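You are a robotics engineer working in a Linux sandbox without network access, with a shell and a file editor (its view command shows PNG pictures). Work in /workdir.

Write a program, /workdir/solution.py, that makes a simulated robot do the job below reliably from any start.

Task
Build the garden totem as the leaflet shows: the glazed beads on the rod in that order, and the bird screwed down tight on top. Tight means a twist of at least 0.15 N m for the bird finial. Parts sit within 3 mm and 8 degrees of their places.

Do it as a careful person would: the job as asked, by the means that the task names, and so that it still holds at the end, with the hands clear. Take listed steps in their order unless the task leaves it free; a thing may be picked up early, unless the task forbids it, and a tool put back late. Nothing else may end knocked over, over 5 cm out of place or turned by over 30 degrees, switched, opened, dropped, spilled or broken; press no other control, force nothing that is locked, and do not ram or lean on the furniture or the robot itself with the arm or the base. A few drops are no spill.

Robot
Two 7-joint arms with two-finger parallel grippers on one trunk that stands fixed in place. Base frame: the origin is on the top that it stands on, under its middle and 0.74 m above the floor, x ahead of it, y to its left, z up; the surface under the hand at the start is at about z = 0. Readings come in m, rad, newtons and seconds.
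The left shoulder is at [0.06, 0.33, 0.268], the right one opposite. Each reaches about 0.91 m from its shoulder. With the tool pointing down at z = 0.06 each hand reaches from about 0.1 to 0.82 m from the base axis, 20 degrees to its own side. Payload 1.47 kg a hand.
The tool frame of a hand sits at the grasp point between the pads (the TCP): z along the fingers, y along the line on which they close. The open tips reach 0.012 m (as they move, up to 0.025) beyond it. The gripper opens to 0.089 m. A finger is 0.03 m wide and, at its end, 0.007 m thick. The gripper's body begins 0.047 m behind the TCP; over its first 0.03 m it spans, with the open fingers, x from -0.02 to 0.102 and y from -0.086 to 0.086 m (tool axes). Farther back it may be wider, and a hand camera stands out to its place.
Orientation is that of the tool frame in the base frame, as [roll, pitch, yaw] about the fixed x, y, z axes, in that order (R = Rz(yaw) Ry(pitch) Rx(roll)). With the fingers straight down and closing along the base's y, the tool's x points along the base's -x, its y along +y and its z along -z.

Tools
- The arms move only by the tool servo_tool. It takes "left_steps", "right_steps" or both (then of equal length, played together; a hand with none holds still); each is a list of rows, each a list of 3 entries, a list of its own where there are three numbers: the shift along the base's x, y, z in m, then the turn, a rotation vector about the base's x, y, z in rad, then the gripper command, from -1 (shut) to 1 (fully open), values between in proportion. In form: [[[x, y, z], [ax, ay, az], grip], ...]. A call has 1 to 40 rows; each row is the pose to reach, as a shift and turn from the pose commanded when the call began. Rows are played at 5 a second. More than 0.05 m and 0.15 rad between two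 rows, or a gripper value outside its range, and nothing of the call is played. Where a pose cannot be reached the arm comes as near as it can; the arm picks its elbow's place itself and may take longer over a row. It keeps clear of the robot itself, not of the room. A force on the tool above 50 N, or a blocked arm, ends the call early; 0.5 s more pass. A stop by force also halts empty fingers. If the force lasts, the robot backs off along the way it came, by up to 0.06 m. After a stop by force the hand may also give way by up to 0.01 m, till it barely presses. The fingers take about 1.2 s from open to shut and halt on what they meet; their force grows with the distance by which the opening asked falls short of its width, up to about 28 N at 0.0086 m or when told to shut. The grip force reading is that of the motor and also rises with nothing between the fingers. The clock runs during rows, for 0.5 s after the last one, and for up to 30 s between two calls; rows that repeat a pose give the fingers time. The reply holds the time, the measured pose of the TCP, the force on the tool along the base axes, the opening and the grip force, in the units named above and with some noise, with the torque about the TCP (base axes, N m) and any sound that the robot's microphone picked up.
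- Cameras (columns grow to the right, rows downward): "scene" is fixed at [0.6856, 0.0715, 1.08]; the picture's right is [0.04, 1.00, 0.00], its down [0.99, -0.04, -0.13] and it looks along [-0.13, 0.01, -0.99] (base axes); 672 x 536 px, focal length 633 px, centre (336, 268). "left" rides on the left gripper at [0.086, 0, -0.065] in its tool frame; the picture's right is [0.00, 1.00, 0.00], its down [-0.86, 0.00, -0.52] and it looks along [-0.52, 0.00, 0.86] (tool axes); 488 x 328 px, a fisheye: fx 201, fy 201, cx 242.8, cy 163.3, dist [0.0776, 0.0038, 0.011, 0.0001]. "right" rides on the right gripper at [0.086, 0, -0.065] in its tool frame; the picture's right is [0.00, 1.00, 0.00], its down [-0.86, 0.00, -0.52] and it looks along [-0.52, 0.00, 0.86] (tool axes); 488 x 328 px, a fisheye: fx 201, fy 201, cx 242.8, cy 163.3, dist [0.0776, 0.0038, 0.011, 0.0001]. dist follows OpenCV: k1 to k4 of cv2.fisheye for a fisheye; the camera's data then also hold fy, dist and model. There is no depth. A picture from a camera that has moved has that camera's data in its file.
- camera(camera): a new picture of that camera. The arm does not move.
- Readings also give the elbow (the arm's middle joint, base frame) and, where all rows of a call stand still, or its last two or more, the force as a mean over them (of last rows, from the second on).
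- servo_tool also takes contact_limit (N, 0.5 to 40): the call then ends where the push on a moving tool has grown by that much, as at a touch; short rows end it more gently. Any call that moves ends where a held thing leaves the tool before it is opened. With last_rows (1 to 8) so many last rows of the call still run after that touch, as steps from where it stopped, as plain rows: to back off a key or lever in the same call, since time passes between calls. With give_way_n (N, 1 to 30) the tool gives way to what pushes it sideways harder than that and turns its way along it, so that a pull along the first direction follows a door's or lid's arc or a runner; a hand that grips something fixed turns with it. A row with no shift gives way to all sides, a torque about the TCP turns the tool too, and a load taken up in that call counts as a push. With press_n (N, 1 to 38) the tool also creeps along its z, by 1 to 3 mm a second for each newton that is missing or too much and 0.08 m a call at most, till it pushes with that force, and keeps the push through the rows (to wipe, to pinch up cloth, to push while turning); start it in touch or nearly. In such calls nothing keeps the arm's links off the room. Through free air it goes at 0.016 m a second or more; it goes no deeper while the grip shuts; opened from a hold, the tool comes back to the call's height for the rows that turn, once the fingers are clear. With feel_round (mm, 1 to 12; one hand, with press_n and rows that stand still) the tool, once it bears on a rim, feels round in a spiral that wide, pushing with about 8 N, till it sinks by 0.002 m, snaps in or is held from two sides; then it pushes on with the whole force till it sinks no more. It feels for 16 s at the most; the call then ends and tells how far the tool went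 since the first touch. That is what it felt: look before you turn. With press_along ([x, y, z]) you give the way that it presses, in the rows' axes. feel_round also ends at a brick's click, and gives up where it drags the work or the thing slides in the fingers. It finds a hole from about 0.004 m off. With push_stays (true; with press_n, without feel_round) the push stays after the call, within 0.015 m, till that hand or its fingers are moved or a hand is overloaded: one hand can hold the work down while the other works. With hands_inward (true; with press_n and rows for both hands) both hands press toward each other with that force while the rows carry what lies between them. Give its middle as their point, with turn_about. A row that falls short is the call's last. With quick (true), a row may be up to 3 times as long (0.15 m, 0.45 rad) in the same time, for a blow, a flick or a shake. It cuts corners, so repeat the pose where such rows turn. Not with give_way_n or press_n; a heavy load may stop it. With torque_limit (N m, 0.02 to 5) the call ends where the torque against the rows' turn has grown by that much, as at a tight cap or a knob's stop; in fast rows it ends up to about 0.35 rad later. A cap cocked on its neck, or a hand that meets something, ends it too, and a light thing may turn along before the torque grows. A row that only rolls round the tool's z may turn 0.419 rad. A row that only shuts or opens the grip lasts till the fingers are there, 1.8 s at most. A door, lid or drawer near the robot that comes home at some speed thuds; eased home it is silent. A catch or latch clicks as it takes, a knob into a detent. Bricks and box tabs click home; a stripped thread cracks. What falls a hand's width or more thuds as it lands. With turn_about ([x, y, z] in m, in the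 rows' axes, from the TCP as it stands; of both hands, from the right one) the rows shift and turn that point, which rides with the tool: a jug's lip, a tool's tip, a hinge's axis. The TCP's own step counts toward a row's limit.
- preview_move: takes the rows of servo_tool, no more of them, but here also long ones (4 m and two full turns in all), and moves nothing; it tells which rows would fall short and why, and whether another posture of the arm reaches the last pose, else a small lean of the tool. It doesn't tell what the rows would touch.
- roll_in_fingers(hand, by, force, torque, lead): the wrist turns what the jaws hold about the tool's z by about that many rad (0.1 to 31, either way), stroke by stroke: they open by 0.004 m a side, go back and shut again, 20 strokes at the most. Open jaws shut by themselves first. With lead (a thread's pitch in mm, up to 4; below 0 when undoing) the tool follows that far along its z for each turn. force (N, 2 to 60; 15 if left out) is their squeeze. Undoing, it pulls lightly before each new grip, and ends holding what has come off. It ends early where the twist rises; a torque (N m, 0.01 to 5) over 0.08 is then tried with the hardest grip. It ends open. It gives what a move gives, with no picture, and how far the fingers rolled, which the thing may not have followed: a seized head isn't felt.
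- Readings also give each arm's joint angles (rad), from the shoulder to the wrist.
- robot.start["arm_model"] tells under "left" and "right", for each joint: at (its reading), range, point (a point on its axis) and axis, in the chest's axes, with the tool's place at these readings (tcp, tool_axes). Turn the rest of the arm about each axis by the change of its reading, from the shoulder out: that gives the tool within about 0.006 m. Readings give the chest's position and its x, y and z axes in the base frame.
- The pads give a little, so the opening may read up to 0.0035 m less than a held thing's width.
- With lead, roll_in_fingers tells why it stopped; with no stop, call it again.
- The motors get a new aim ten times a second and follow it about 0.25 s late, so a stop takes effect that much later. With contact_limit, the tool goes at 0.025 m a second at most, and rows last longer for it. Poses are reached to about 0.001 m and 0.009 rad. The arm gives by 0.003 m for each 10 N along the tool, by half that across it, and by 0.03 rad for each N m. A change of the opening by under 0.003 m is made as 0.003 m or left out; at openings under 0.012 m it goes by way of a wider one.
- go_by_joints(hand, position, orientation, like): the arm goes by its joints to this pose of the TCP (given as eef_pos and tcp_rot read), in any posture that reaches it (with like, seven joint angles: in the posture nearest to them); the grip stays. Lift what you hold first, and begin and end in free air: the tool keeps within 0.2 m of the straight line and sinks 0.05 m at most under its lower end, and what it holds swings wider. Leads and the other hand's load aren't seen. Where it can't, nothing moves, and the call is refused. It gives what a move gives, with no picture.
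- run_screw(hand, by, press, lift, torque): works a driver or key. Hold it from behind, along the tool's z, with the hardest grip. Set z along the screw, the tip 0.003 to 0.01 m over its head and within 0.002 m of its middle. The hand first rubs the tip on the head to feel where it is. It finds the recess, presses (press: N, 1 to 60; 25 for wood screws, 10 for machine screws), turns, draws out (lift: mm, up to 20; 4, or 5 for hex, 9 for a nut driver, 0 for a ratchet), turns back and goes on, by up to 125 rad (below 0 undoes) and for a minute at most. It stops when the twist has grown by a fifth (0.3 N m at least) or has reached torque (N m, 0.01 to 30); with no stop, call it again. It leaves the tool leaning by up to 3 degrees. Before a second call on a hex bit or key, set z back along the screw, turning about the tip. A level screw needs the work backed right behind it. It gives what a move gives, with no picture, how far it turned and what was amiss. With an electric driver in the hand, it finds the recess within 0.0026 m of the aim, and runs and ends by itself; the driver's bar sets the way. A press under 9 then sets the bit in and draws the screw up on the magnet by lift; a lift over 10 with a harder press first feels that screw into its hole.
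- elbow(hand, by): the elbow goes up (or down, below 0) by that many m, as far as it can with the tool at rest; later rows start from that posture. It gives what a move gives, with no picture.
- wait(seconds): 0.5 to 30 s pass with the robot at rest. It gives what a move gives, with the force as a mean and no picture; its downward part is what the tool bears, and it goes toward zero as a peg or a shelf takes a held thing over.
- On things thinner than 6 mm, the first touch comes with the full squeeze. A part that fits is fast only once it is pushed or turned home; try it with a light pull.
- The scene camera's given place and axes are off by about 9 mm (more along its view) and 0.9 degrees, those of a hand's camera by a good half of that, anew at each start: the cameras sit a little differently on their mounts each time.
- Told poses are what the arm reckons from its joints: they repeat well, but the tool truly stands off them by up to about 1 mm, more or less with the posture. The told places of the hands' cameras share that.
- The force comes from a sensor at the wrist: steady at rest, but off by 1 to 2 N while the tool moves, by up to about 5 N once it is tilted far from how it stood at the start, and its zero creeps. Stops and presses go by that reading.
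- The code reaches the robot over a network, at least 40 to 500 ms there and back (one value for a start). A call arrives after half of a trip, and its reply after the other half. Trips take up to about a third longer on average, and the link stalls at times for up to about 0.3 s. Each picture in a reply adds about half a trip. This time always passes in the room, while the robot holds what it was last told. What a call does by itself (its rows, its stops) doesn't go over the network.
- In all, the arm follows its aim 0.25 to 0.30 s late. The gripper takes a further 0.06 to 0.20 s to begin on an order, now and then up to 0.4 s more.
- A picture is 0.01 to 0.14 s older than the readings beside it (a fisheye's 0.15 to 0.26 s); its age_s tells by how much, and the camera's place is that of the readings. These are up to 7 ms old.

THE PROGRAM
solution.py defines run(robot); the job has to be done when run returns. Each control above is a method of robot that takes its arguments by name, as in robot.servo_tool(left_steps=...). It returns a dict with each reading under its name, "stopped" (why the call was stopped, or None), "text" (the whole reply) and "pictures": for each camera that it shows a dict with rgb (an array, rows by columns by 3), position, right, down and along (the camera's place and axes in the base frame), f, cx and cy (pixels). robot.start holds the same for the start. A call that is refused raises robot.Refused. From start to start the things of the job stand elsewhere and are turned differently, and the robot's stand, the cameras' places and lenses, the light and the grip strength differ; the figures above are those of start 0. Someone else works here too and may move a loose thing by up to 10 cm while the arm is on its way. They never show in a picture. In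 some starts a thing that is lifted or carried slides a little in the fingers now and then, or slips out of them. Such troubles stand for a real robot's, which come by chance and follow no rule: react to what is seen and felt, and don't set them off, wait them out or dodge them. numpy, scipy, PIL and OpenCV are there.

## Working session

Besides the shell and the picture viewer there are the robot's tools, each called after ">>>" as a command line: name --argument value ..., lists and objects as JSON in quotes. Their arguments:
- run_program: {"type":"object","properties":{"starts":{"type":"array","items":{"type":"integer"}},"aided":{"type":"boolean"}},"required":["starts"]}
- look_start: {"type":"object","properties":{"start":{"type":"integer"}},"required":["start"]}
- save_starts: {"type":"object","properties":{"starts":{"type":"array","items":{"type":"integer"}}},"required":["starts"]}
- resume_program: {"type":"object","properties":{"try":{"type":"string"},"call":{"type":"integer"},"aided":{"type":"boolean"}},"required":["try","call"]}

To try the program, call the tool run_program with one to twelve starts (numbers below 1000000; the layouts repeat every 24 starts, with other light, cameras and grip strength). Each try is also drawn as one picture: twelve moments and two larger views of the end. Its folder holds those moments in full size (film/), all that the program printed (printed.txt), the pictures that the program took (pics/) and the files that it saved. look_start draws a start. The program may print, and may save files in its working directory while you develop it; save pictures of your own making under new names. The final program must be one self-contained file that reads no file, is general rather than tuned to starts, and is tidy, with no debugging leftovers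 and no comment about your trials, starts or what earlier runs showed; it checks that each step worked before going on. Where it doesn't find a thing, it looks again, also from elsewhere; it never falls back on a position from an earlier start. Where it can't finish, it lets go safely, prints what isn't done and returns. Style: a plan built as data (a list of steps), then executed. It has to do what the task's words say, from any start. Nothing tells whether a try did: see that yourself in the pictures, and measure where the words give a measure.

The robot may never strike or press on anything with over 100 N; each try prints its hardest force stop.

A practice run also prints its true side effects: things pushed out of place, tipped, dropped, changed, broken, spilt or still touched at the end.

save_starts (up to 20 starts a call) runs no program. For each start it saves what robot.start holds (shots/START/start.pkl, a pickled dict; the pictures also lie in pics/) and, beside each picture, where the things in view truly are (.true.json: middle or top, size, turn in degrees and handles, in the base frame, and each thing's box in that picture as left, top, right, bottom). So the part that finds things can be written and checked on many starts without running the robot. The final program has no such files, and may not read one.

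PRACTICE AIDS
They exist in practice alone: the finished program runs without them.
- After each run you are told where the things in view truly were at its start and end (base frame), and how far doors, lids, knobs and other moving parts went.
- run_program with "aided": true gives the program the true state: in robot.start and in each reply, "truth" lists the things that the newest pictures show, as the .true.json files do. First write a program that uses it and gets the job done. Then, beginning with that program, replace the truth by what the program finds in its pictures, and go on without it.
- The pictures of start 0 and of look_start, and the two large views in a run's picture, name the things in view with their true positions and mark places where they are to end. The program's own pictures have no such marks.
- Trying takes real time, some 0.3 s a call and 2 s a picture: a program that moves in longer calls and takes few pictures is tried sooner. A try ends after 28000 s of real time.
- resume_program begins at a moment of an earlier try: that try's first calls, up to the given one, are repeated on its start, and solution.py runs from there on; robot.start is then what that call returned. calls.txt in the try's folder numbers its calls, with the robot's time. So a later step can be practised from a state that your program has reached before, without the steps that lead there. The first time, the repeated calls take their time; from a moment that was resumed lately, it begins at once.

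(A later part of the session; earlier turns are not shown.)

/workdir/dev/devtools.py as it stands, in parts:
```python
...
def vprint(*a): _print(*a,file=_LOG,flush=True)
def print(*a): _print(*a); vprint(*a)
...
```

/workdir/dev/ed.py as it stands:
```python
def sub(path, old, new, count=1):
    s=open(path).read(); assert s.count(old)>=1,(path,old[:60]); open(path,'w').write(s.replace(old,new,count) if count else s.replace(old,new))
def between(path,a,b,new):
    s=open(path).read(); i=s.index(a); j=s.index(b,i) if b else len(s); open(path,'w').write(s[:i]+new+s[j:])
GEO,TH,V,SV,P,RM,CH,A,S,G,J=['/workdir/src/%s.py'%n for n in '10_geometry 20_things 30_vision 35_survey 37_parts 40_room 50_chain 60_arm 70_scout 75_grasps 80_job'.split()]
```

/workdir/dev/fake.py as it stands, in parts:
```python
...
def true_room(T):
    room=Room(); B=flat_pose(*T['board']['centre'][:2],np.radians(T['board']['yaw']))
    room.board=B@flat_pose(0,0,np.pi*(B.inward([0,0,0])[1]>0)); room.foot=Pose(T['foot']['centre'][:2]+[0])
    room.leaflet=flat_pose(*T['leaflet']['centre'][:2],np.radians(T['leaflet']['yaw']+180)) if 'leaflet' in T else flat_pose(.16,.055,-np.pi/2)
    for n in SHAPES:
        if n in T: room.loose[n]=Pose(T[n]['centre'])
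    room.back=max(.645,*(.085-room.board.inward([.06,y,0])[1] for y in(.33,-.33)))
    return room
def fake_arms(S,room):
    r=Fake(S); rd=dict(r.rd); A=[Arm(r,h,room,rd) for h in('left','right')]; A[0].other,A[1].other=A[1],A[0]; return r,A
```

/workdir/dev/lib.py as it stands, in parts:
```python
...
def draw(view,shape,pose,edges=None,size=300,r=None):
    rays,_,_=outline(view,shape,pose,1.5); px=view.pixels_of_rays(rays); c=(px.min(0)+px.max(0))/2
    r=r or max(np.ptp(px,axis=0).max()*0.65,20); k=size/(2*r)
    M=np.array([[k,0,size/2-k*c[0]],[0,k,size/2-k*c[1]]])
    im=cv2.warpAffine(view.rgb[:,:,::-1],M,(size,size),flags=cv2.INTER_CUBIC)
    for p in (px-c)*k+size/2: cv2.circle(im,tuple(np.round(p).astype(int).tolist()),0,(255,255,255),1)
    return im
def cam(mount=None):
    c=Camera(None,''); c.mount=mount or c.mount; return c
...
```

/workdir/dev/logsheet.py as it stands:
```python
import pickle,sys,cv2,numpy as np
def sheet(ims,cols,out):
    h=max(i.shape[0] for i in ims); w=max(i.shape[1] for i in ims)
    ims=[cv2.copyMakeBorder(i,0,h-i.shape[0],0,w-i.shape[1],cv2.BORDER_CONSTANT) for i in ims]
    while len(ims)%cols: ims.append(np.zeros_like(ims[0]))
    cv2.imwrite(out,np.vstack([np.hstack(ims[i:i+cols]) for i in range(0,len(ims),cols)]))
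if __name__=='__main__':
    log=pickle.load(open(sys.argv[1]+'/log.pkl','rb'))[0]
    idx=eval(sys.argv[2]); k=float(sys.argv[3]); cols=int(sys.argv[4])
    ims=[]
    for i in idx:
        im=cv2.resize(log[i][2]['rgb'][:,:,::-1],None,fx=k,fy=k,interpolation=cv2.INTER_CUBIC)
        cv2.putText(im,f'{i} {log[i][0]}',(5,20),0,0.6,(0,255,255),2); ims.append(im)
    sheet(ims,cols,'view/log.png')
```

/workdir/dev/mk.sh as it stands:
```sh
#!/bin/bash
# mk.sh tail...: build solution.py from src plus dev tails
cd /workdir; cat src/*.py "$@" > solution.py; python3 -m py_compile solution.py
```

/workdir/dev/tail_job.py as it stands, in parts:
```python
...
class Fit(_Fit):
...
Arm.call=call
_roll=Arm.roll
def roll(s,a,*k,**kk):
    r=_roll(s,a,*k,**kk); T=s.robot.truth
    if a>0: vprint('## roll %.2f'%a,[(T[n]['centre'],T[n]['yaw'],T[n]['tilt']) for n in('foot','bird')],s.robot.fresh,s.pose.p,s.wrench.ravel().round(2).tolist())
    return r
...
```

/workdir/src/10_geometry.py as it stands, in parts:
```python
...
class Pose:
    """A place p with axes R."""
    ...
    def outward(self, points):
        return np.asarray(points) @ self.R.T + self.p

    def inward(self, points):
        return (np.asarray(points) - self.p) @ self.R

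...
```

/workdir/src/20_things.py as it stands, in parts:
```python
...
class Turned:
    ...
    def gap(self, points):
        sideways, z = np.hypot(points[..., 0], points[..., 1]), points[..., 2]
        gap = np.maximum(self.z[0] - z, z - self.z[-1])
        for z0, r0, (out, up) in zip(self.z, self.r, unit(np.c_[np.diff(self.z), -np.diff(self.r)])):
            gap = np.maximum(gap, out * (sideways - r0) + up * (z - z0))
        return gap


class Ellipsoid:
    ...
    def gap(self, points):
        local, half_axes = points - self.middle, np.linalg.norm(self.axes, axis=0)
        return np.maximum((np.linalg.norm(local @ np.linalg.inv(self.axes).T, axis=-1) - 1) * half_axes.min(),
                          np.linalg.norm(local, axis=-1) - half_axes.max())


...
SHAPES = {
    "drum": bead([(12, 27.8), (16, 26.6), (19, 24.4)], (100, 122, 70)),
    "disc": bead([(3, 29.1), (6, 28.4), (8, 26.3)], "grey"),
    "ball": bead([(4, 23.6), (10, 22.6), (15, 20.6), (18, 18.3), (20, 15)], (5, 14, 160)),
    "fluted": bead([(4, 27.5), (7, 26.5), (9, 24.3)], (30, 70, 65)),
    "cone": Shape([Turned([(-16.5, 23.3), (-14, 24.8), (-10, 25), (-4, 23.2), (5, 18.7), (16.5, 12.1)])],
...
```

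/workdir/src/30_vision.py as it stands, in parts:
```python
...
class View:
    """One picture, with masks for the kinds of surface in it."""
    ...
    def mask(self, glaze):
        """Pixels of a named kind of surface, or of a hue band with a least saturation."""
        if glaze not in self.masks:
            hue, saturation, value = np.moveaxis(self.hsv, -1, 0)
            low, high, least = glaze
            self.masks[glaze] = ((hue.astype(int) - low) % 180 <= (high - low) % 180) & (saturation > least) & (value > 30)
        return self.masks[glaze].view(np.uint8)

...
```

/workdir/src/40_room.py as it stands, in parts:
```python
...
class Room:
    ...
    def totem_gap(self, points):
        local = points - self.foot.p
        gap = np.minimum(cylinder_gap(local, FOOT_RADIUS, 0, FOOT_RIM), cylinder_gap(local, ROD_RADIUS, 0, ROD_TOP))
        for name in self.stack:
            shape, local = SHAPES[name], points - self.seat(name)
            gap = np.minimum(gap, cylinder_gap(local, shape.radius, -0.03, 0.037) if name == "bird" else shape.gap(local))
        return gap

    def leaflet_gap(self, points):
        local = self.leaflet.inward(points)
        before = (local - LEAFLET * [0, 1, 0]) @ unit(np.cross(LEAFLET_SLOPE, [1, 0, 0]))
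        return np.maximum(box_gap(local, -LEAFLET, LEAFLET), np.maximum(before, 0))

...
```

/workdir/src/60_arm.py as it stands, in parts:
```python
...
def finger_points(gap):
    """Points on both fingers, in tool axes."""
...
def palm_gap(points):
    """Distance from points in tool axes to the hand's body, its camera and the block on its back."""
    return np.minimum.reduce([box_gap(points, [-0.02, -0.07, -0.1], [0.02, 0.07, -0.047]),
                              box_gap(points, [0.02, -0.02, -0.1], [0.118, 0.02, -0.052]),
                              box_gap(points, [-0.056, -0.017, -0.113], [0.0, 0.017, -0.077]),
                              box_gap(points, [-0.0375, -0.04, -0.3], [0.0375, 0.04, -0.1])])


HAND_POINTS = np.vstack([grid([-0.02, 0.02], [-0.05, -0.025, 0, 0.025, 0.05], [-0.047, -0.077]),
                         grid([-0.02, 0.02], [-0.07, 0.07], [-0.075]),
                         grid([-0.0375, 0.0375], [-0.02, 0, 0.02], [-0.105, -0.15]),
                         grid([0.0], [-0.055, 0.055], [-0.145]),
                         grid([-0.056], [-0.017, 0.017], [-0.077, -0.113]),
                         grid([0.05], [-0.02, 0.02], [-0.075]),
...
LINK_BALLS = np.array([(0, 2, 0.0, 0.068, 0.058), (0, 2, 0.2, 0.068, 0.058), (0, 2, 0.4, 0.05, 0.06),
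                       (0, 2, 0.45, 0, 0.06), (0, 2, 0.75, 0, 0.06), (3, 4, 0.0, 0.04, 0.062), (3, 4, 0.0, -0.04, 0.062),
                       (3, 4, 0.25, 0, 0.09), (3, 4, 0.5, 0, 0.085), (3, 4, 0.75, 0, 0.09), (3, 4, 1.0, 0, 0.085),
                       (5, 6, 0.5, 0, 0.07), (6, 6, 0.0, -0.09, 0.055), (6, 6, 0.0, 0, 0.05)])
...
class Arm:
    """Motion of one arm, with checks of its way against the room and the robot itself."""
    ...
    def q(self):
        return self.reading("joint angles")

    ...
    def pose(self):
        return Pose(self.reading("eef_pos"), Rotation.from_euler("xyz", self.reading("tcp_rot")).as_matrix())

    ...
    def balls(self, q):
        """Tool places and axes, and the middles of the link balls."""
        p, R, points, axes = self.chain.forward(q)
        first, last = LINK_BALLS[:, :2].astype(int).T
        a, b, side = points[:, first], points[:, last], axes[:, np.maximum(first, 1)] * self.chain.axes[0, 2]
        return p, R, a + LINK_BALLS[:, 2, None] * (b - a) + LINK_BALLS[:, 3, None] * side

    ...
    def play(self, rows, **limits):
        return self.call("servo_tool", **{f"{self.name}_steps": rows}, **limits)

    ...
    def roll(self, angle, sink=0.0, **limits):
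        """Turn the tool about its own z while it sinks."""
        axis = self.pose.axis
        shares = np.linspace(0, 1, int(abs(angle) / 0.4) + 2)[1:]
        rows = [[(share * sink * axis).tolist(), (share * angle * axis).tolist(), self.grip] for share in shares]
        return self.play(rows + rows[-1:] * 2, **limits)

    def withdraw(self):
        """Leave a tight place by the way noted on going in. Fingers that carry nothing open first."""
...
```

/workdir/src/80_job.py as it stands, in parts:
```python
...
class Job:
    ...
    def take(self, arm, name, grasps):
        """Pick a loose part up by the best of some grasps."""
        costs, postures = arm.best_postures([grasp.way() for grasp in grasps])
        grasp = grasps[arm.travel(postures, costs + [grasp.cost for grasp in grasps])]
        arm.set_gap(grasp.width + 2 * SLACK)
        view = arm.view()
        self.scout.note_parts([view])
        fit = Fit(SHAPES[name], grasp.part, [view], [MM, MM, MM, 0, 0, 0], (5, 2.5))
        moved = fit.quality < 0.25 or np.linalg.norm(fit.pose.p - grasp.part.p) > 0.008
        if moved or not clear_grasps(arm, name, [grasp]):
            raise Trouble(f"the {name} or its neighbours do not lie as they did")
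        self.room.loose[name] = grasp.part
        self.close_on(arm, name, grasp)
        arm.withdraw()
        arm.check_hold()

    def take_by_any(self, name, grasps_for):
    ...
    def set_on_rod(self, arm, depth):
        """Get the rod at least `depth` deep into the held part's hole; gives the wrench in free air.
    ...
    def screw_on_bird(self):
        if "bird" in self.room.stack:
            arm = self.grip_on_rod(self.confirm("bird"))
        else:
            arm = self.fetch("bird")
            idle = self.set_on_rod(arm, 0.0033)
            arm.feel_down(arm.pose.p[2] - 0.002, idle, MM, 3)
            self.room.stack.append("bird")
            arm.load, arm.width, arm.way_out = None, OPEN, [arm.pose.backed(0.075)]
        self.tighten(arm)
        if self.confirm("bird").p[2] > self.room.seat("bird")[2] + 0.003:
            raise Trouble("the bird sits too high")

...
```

```bash
cd /workdir && grep -n -A32 ">> locate bird" runs/024_start40/log.txt | cut -c1-210 | head -70
```

```text
350:>> locate bird t=549 call 265
351-   [266] go_by r t=550.8 p=[0.3998, -0.4467, 0.3531] F=[0.5, -0.1, 0.4] T=[0.01, 0.07, 0.01] gap=0.05 g=0.1 [ 1.36  0.42 -1.87  1.74  0.13  1.86  1.71] dq=0.05 
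352-   [267] go_by r t=552.2 p=[0.2594, -0.677, 0.3798] F=[0.4, -0.4, 0.1] T=[0.03, 0.08, 0.03] gap=0.05 g=0.1 [ 0.94  0.45 -2.26  1.85  0.35  1.6   2.02] dq=0.07 
353-   [268] go_by l t=554.9 p=[0.5788, 0.1654, 0.371] F=[-0.5, 0.0, 0.1] T=[0.01, -0.05, 0.02] gap=0.0688 g=0.1 [ 1.34  0.22 -1.13  1.54  0.11  1.34 -1.06] dq=0.07 
354-   [269] go_by l t=556.4 p=[0.4722, 0.1236, 0.116] F=[-0.1, -0.8, -0.1] T=[0.12, 0.0, 0.02] gap=0.0688 g=0.1 [ 1.23  0.38 -0.74  1.99  0.06  1.11 -0.72] dq=0.05 
355-   [270] servo l t=557.5 p=[0.472, 0.1235, 0.116] F=[-0.4, -0.1, 0.2] T=[0.02, -0.05, 0.01] gap=0.0688 g=0.0   
356-   [271] pic 47 left locate bird
357-   [272] go_by l t=560.4 p=[0.4836, 0.1967, 0.1166] F=[-0.8, 0.0, -0.2] T=[0.02, -0.1, 0.03] gap=0.0688 g=0.0 [ 0.87  0.25 -0.71  2.12  0.47  1.07  0.67] dq=0.04 
358-   [273] servo l t=561.5 p=[0.4838, 0.1964, 0.1168] F=[-0.6, -0.5, 0.0] T=[0.09, -0.08, 0.02] gap=0.0688 g=0.2   
359-   [274] pic 48 left locate bird
360-## locate bird [0.457  0.1615 0.0265] err [1.  0.5 0.5] tilt 96 96
361->> take bird t=562 call 274
362-   [275] go_by l t=565.3 p=[0.4625, 0.1894, 0.1202] F=[-0.2, 0.0, -0.3] T=[0.03, -0.01, 0.01] gap=0.0688 g=0.0 [ 1.17  0.11 -0.81  2.27 -0.    0.89  1.92] dq=0.03 
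363-   [276] servo l t=567.4 p=[0.4629, 0.1892, 0.1203] F=[-0.2, -0.2, 0.1] T=[0.05, -0.03, 0.01] gap=0.0428 g=0.1   
364-   [277] servo l t=568.5 p=[0.4629, 0.1892, 0.1203] F=[-0.3, -0.1, -0.1] T=[0.04, -0.04, 0.02] gap=0.0428 g=0.0   
365-   [278] pic 49 left take bird
366-## grasp bird left [4.45 0.  ] cost 0.0 prefit q 0.87 [1.  0.5 0.5]
367-   [279] servo l t=572.9 p=[0.4582, 0.1891, 0.0448] F=[-0.2, -0.1, 0.1] T=[0.03, -0.01, 0.03] gap=0.0428 g=0.1   
368-   [280] servo l t=574.8 p=[0.4583, 0.1891, 0.045] F=[-0.4, -0.2, 0.1] T=[0.06, -0.06, 0.02] gap=0.0296 g=27.9   
369-## gap bird 0.6 miss [-0.2 -0.  -0.3]
370-   [281] servo l t=579.0 p=[0.4636, 0.1889, 0.1207] F=[-0.4, 0.0, -0.8] T=[0.03, -0.04, 0.01] gap=0.0296 g=28.6   
371->> hand_over bird t=579 call 281
372-   [282] go_by l t=583.8 p=[0.4803, 0.06, 0.2945] F=[-0.3, -0.1, -0.7] T=[0.04, -0.03, 0.02] gap=0.0296 g=28.1 [ 1.19  0.09 -0.66  1.77  0.09  1.31  2.06] dq=0.12 
373-   [283] go_by l t=586.1 p=[0.5072, -0.1212, 0.1644] F=[-0.7, -0.1, -0.8] T=[0.04, -0.09, 0.05] gap=0.0296 g=28.1 [ 1.12  0.58 -0.54  1.55  0.66  1.04  1.8 ] dq=0.00 
374-   [284] go_by r t=588.8 p=[0.4901, -0.273, 0.1957] F=[0.7, -0.4, 1.1] T=[-0.17, 0.06, 0.14] gap=0.05 g=0.0 [ 1.45 -0.97 -1.7   2.33  0.38  0.9   1.44] dq=0.04 
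375-   [285] servo r t=590.1 p=[0.4901, -0.2732, 0.1956] F=[0.7, -0.1, 1.0] T=[-0.15, 0.05, 0.13] gap=0.05 g=0.0   
376-   [286] servo r t=591.2 p=[0.4901, -0.2732, 0.1956] F=[0.8, 0.0, 0.9] T=[-0.16, 0.05, 0.15] gap=0.05 g=0.1   
377-   [287] pic 50 right hand_over bird
378-   [288] servo r t=594.6 p=[0.4898, -0.2728, 0.1962] F=[0.8, -0.1, 1.2] T=[-0.21, 0.05, 0.15] gap=0.05 g=0.0   
379-   [289] servo r t=595.7 p=[0.4898, -0.2728, 0.1962] F=[0.8, 0.0, 1.3] T=[-0.22, 0.05, 0.16] gap=0.05 g=0.1   
380-   [290] pic 51 right hand_over bird
381-Trouble in the step 'screw the bird down tight': the bird is not to be made out in the fingers
382-   [291] servo l t=598.8 p=[0.5072, -0.1209, 0.1644] F=[-0.8, -0.1, -0.7] T=[0.05, -0.1, 0.05] gap=0.0296 g=28.4   
--
390:>> locate bird t=616 call 297
391-   [298] go_by l t=618.2 p=[0.7099, 0.2054, 0.358] F=[-0.4, 0.5, 0.1] T=[-0.04, -0.02, -0.01] gap=0.0436 g=0.2 [ 1.08  0.58 -1.1   1.38  0.19  1.04  1.99] dq=0.03 
392-   [299] go_by l t=621.2 p=[0.2609, 0.6762, 0.3799] F=[-0.7, -0.1, -0.1] T=[0.03, -0.09, 0.02] gap=0.0436 g=0.1 [ 0.92  0.47 -2.25  1.85  0.36  1.6   2.01] dq=0.09 
393-   [300] go_by r t=623.7 p=[0.5018, -0.2072, 0.1152] F=[0.6, -0.4, 0.8] T=[0.0, 0.06, 0.06] gap=0.05 g=0.0 [ 2.09 -0.51 -1.88  2.18 -0.24  0.87  1.53] dq=0.02 
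394-   [301] servo r t=624.8 p=[0.5018, -0.2076, 0.1157] F=[1.1, 0.0, 0.5] T=[-0.04, 0.14, 0.09] gap=0.05 g=0.1   
395-   [302] pic 52 right locate bird
396-   [303] go_by r t=628.9 p=[0.4985, -0.1252, 0.1163] F=[0.4, -0.6, 0.6] T=[0.1, 0.04, 0.01] gap=0.05 g=0.0 [ 1.16  0.46 -0.72  1.89  0.11  1.14 -0.78] dq=0.05 
397-   [304] servo r t=630.0 p=[0.4985, -0.1254, 0.1165] F=[0.5, -0.5, 0.3] T=[0.09, 0.05, 0.0] gap=0.05 g=0.1   
398-   [305] pic 53 right locate bird
399-## locate bird [ 0.4856 -0.1702  0.027 ] err [ 0.6 -0.2  1. ] tilt 96 96
400->> take bird t=630 call 305
401-   [306] go_by r t=633.4 p=[0.4899, -0.1428, 0.1205] F=[0.5, 0.1, 0.4] T=[-0.03, 0.07, 0.02] gap=0.05 g=0.1 [ 0.98  0.18 -0.63  2.19  0.3   0.83 -1.4 ] dq=0.07 
402-   [307] servo r t=634.9 p=[0.4898, -0.1426, 0.1204] F=[0.7, 0.2, 0.4] T=[-0.05, 0.1, 0.03] gap=0.0428 g=0.1   
403-   [308] servo r t=636.0 p=[0.4898, -0.1426, 0.1204] F=[0.6, 0.1, 0.3] T=[-0.04, 0.09, 0.02] gap=0.0428 g=0.1   
404-   [309] pic 54 right take bird
405-## grasp bird right [4.45 0.  ] cost 0.0 prefit q 0.92 [ 0.6 -0.2  1. ]
406-   [310] servo r t=640.4 p=[0.4874, -0.1427, 0.0458] F=[0.9, -0.4, 0.8] T=[0.02, 0.13, 0.04] gap=0.0428 g=0.2   
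407-   [311] servo r t=642.3 p=[0.4874, -0.1426, 0.046] F=[0.7, 0.1, 0.9] T=[0.0, 0.09, 0.04] gap=0.03 g=27.9   
408-## gap bird 1.0 miss [ 0.6 -0.   0.1]
409-   [312] servo r t=646.4 p=[0.4895, -0.1431, 0.1205] F=[0.6, -0.4, -0.2] T=[0.06, 0.07, 0.04] gap=0.03 g=27.8   
410->> hand_over bird t=646 call 312
411-   [313] go_by r t=653.0 p=[0.5184, 0.1002, 0.3931] F=[0.8, -0.6, -0.2] T=[0.02, 0.09, 0.08] gap=0.03 g=27.6 [ 0.97  0.37 -0.52  1.26  0.67  1.38  0.86] dq=0.02 
412-   [314] go_by r t=655.2 p=[0.4279, 0.2104, 0.15] F=[0.9, -0.4, 0.3] T=[-0.05, 0.13, 0.11] gap=0.03 g=27.8 [ 1.23  0.48 -0.34  1.79  0.73  0.57  2.04] dq=0.01 
413-   [315] go_by l t=658.4 p=[0.4366, 0.355, 0.2077] F=[-1.1, -0.3, -0.4] T=[-0.01, -0.05, 0.15] gap=0.0436 g=0.0 [ 1.28 -0.8  -1.66  2.21  0.23  1.28  0.93] dq=0.02 
414-   [316] servo l t=660.2 p=[0.4366, 0.355, 0.2076] F=[-1.4, -0.3, -0.4] T=[0.0, -0.07, 0.18] gap=0.0504 g=0.0   
415-   [317] servo l t=661.3 p=[0.4366, 0.355, 0.2076] F=[-1.2, -0.1, -0.3] T=[-0.01, -0.06, 0.16] gap=0.0504 g=0.0   
416-   [318] pic 55 left hand_over bird
417-   [319] servo l t=664.7 p=[0.4367, 0.3559, 0.2068] F=[-1.3, -0.3, -0.4] T=[0.0, -0.07, 0.18] gap=0.0504 g=0.0   
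418-   [320] servo l t=665.8 p=[0.4366, 0.3559, 0.2068] F=[-1.5, -0.2, -0.1] T=[0.03, -0.08, 0.2] gap=0.0504 g=0.0   
419-   [321] pic 56 left hand_over bird
420-   [322] servo l t=667.8 p=[0.4366, 0.3303, 0.1936] F=[-1.4, -0.2, -0.4] T=[-0.01, -0.09, 0.19] gap=0.0504 g=0.1   
421-## grasp bird left 0 cost 0.0 prefit q 0.69 [ 0.9  1.1 -0.2]
422-   [323] servo l t=672.1 p=[0.4331, 0.2589, 0.1556] F=[-1.4, -0.3, -0.2] T=[0.02, -0.08, 0.19] gap=0.0504 g=0.2   
```

```bash
cd /workdir && cat > dev/t_ho.py <<'EOF'
import sys; exec(open('dev/lib.py').read())
run_,i0=sys.argv[1],int(sys.argv[2])
log,T,calls,S=pickle.load(open(f'/workdir/runs/{run_}/log.pkl','rb'))
c=cam(); views=[View(log[i][2],c) for i in (i0,i0+1)]
t=log[i0+1][4]['bird']; print(t)
best=None
cands=[]
rng=np.random.default_rng(0)
for R in Rotation.random(150,random_state=0).as_matrix():
    f=Fit(SHAPES['bird'],Pose(t['centre'],R),views,[0.005]*3+[0.3]*3,(14,8)); cands.append(f)
cands.sort(key=lambda f:-f.quality)
fs=[Fit(SHAPES['bird'],f.pose,views,[0.005]*3+[0.15]*3,(8,4,2.5)) for f in cands[:6]]
fs.sort(key=lambda f:-f.quality)
for f in fs: print('%.2f %.2f'%(f.quality,f.worst),(f.pose.p-t['centre'])*1e3,np.degrees(f.pose.tilt),[(len(e.normals),e.visible,e.expected) for e in f.edges])
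f=fs[0]
ims=[draw(v,SHAPES['bird'],f.pose,size=400) for v in views]
ms=[]
for v in views:
    rgb=v.rgb.copy(); v.rgb=np.ascontiguousarray(np.dstack([v.mask(SHAPES['bird'].glaze)*200]*3)); ms.append(draw(v,SHAPES['bird'],f.pose,size=400)); v.rgb=rgb
cv2.imwrite('view/ho.png',np.hstack(ims+ms))
EOF
OMP_NUM_THREADS=1 python3 dev/t_ho.py 024_start40 50
```

```text
{'name': 'bird finial', 'centre': [0.502, -0.154, 0.158], 'size': [0.067, 0.029, 0.054], 'yaw': -3.0, 'tilt': 73, 'foot_top_z': [0.129, 0.187]}
0.47 0.44 [-2.55 -5.31 -0.55] 70.79801072336595 [(26, 40, 56), (19, 20, 45)]
0.45 0.43 [-2.69 -4.66 -0.45] 71.31177391845941 [(26, 40, 56), (16, 18, 45)]
0.42 0.39 [-2.1  -4.4  -0.75] 69.36184902614498 [(24, 39, 55), (14, 18, 45)]
0.38 0.33 [-0.8  -1.07  0.03] 81.97518888129454 [(25, 31, 51), (20, 20, 41)]
0.36 0.33 [-6.22 -9.74  1.39] 78.18184939179125 [(26, 37, 48), (24, 30, 58)]
0.32 0.28 [-4.77  0.18  3.28] 93.89727189085924 [(18, 34, 43), (12, 20, 27)]
```

View /workdir/view/ho.png

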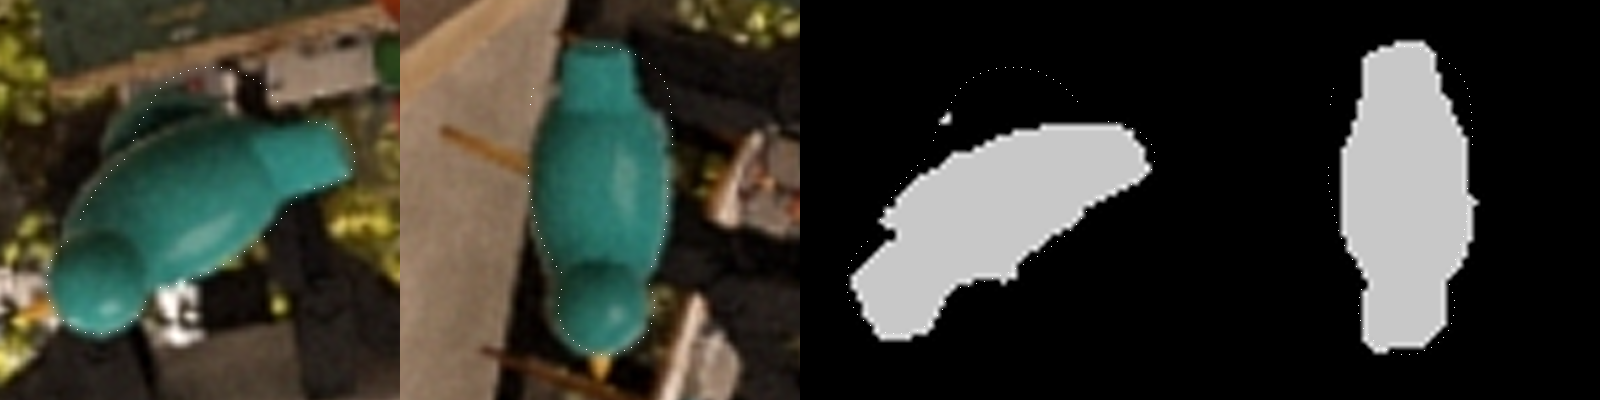

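```bash
cd /workdir && cat > dev/t_touch.py <<'EOF'
import sys; exec(open('dev/lib.py').read()); exec(open('dev/fake.py').read())
log,T,calls,S=pickle.load(open(f'/workdir/runs/{sys.argv[1]}/log.pkl','rb'))
n0=int(sys.argv[2]); pic=int(sys.argv[3])
TT=log[pic][4]; room=true_room(TT); r,A=fake_arms(S,room); room.leaflet_doubt=0
for n,name,k,rep in calls:
    if n!=n0: continue
    h=k.get('hand') or ('left' if 'left_steps' in k else 'right'); a=A[h=='right']; q=np.array(rep[h+'_joint angles'])
    print(rep['text'])
    P=Pose(rep[h+'_eef_pos'],Rotation.from_euler('xyz',rep[h+'_tcp_rot']).as_matrix())
    pts=P.outward(np.vstack([HAND_POINTS,finger_points(rep[h+'_finger_gap'])]))
    print('axis',P.axis,'x',P.R[:,0])
    for nm,pose in room.loose.items():
        g=SHAPES[nm].gap(pose.inward(pts)); print(nm,TT[nm]['centre'],TT[nm]['tilt'],TT[nm]['yaw'],'%.1f'%(g.min()*1e3),P.inward(pts[g.argmin()])*1e3,'palm %.1f'%(palm_gap(P.inward(pose.outward(SHAPES[nm].points))).min()*1e3))
    for nm in('ground','totem','leaflet'):
        g=getattr(room,nm+'_gap')(pts); print(nm,'%.1f'%(g.min()*1e3),P.inward(pts[g.argmin()])*1e3)
    b=a.balls(q[None])[2][0]; print('balls z-r',((b[:,2]-LINK_BALLS[:,4])*1e3).round(0),'leaflet',((room.leaflet_gap(b)-LINK_BALLS[:,4])*1e3).round(0),'totem',((room.totem_gap(b)-LINK_BALLS[:,4])*1e3).round(0))
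EOF
OMP_NUM_THREADS=1 python3 dev/t_touch.py 024_start96 97 21; sed -n 125,140p runs/024_start96/log.txt | cut -c1-200;  python3 dev/logsheet.py runs/024_start96 "[20,21,22]" 1.3 3
```

```text
t: 170.2
left_eef_pos: [0.2612, 0.6756, 0.3799]
left_tcp_rot: [-3.141, 0.002, -2.897]
left_contact_force: [0.2, 0.2, -0.3]
left_ft_torque: [-0.03, 0.02, 0.01]
left_finger_gap: 0.0694
left_grip_force: 0.0
left_joint angles: [1.264, 0.34, -2.47, 1.862, 0.209, 1.55, 2.147]
left_elbow: [0.1091, 0.2842, 0.558]
right_eef_pos: [0.535, -0.2536, 0.0511]
right_tcp_rot: [-3.137, 0.698, -0.522]
right_contact_force: [-0.1, -1.4, 1.3]
right_ft_torque: [0.11, -0.07, -0.03]
right_finger_gap: 0.0722
right_grip_force: 0.1
right_joint angles: [2.463, -1.037, -2.187, 1.517, -0.335, 1.504, 0.852]
right_elbow: [0.295, -0.4649, 0.3909]
right joints allow a turn about the tool's z of: [2.618, -4.363]
chest position: [0.0001, -0.0, 0.2679]
chest axes: [[1.0, 0.0, 0.0], [0.0, 1.0, 0.0], [0.0, 0.0, 1.0]]
stopped in row 3 (right hand): the force on the tool changed by as much as was asked; the commanded pose now lies on the row's line, as far along as the tool got
axis [-0.55  0.32 -0.77] x [ 0.66 -0.38 -0.64]
drum [0.435, 0.039, 0.063] 0 128.0 233.6 [-15.   -43.1   17.86] palm 255.0
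disc [0.532, -0.253, 0.02] 0 -142.0 7.0 [15.   36.1  17.86] palm 51.3
ball [0.28, -0.08, 0.023] 97 -84.0 260.4 [-15.   -36.1   17.86] palm 307.4
fluted [0.492, 0.288, 0.021] 0 75.0 467.7 [-15.   -43.1   17.86] palm 475.5
cone [0.611, 0.093, 0.024] 21 -113.0 273.8 [-15.   -70.1  -40.14] palm 283.4
barrel [0.404, -0.075, 0.025] 0 92.0 167.8 [-15.   -43.1   17.86] palm 212.5
lozenge [0.385, -0.205, 0.029] 0 90.0 107.1 [-15.    36.1   17.86] palm 159.4
bird [0.391, 0.366, 0.015] 92 44.0 554.3 [-15.   -43.1   17.86] palm 588.2
ground 15.9 [ 15.   -36.1   17.86]
totem 190.1 [-15.   -43.1   17.86]
leaflet 251.8 [-15.    43.1   17.86]
balls z-r [210. 240. 268. 275. 320. 357. 301. 271. 246. 211. 187. 148. 179. 115.] leaflet [155. 183. 204. 177. 237. 244. 274. 213. 232. 283. 344. 338. 408. 337.] totem [508. 518. 516. 473. 496. 466. 502. 407. 377. 352. 347. 312. 356. 286.]
   [102] pic 22 right locate disc
   [103] go_by r t=180.5 p=[0.5262, -0.1774, 0.1162] F=[0.0, -1.0, -0.6] T=[0.12, 0.0, 0.02] gap=0.0722 g=0.1 [ 2.48 -0.38 -2.    2.18 -0.87  0.88 -1.33] dq=0.01 
   [104] servo r t=181.4 p=[0.5264, -0.1774, 0.1162] F=[-0.1, -0.8, -0.4] T=[0.1, -0.02, 0.02] gap=0.0722 g=0.0   
   [105] pic 23 right locate disc
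## locate disc [ 0.549  -0.2003  0.0209] err [-1.   0.7  0.9] tilt 0 0
>> take disc t=181 call 105
   [106] go_by r t=186.0 p=[0.5509, -0.2021, 0.1148] F=[-0.3, -0.6, -0.5] T=[0.11, -0.04, -0.02] gap=0.0722 g=0.1 [ 2.43 -0.93 -2.11  1.58 -0.18  1.4   1.1 ] dq=0.02 
   [107] servo r t=187.1 p=[0.551, -0.2022, 0.1149] F=[-0.2, -0.6, -0.5] T=[0.12, -0.02, -0.02] gap=0.0722 g=0.0   
   [108] servo r t=188.1 p=[0.551, -0.2022, 0.1149] F=[-0.3, -0.6, -0.5] T=[0.12, -0.03, -0.03] gap=0.0722 g=0.0   
   [109] pic 24 right take disc
## grasp disc right [9.  0.7] cost 3.0 prefit q 0.89 [-1.   0.7  0.9]
   [110] servo r t=192.2 p=[0.5508, -0.202, 0.0407] F=[-0.4, -0.6, -0.3] T=[0.1, -0.07, -0.04] gap=0.0722 g=0.1   
   [111] servo r t=193.9 p=[0.5508, -0.2021, 0.0409] F=[-0.4, -0.8, 0.1] T=[0.08, -0.05, -0.03] gap=0.0585 g=24.5   
## gap disc 0.3 miss [-0.2  0.1  0.7]
   [112] servo r t=197.9 p=[0.5515, -0.2021, 0.1147] F=[-0.6, -0.6, -0.9] T=[0.11, -0.08, -0.06] gap=0.0585 g=24.4   
>> set_on_rod disc t=198 call 112
```

```bash
cd /workdir && python3 - <<'EOF'
exec(open('dev/ed.py').read())
sub(A,'''        return self.play(rows + rows[-1:] * 2, **limits)

    def withdraw''','''        stopped = self.play(rows + rows[-1:] * 2, **limits)
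        self.way_out = [Pose(pose.p, self.pose.R) for pose in self.way_out]
        return stopped

    def withdraw''')
sub(J,'''                break
        arm.withdraw()
        if twist''','''                break
        arm.roll(0.0, press_n=2)
        arm.withdraw()
        if twist''')
sub(J,"self.set_on_rod(arm, 0.0033)","self.set_on_rod(arm, 0.0035)")
sub('dev/tail_job.py',"_roll=Arm.roll",'''_fd=Arm.feel_down
def feel_down(s,*a,**k):
    r=_fd(s,*a,**k)
    if s.load=='bird': vprint('## peck z %.1f'%(s.pose.p[2]*1e3),bool(r))
    return r
Arm.feel_down=feel_down
_roll=Arm.roll''')
EOF
dev/mk.sh dev/devtools.py dev/tail_job.py
```

```text
(no output)
```

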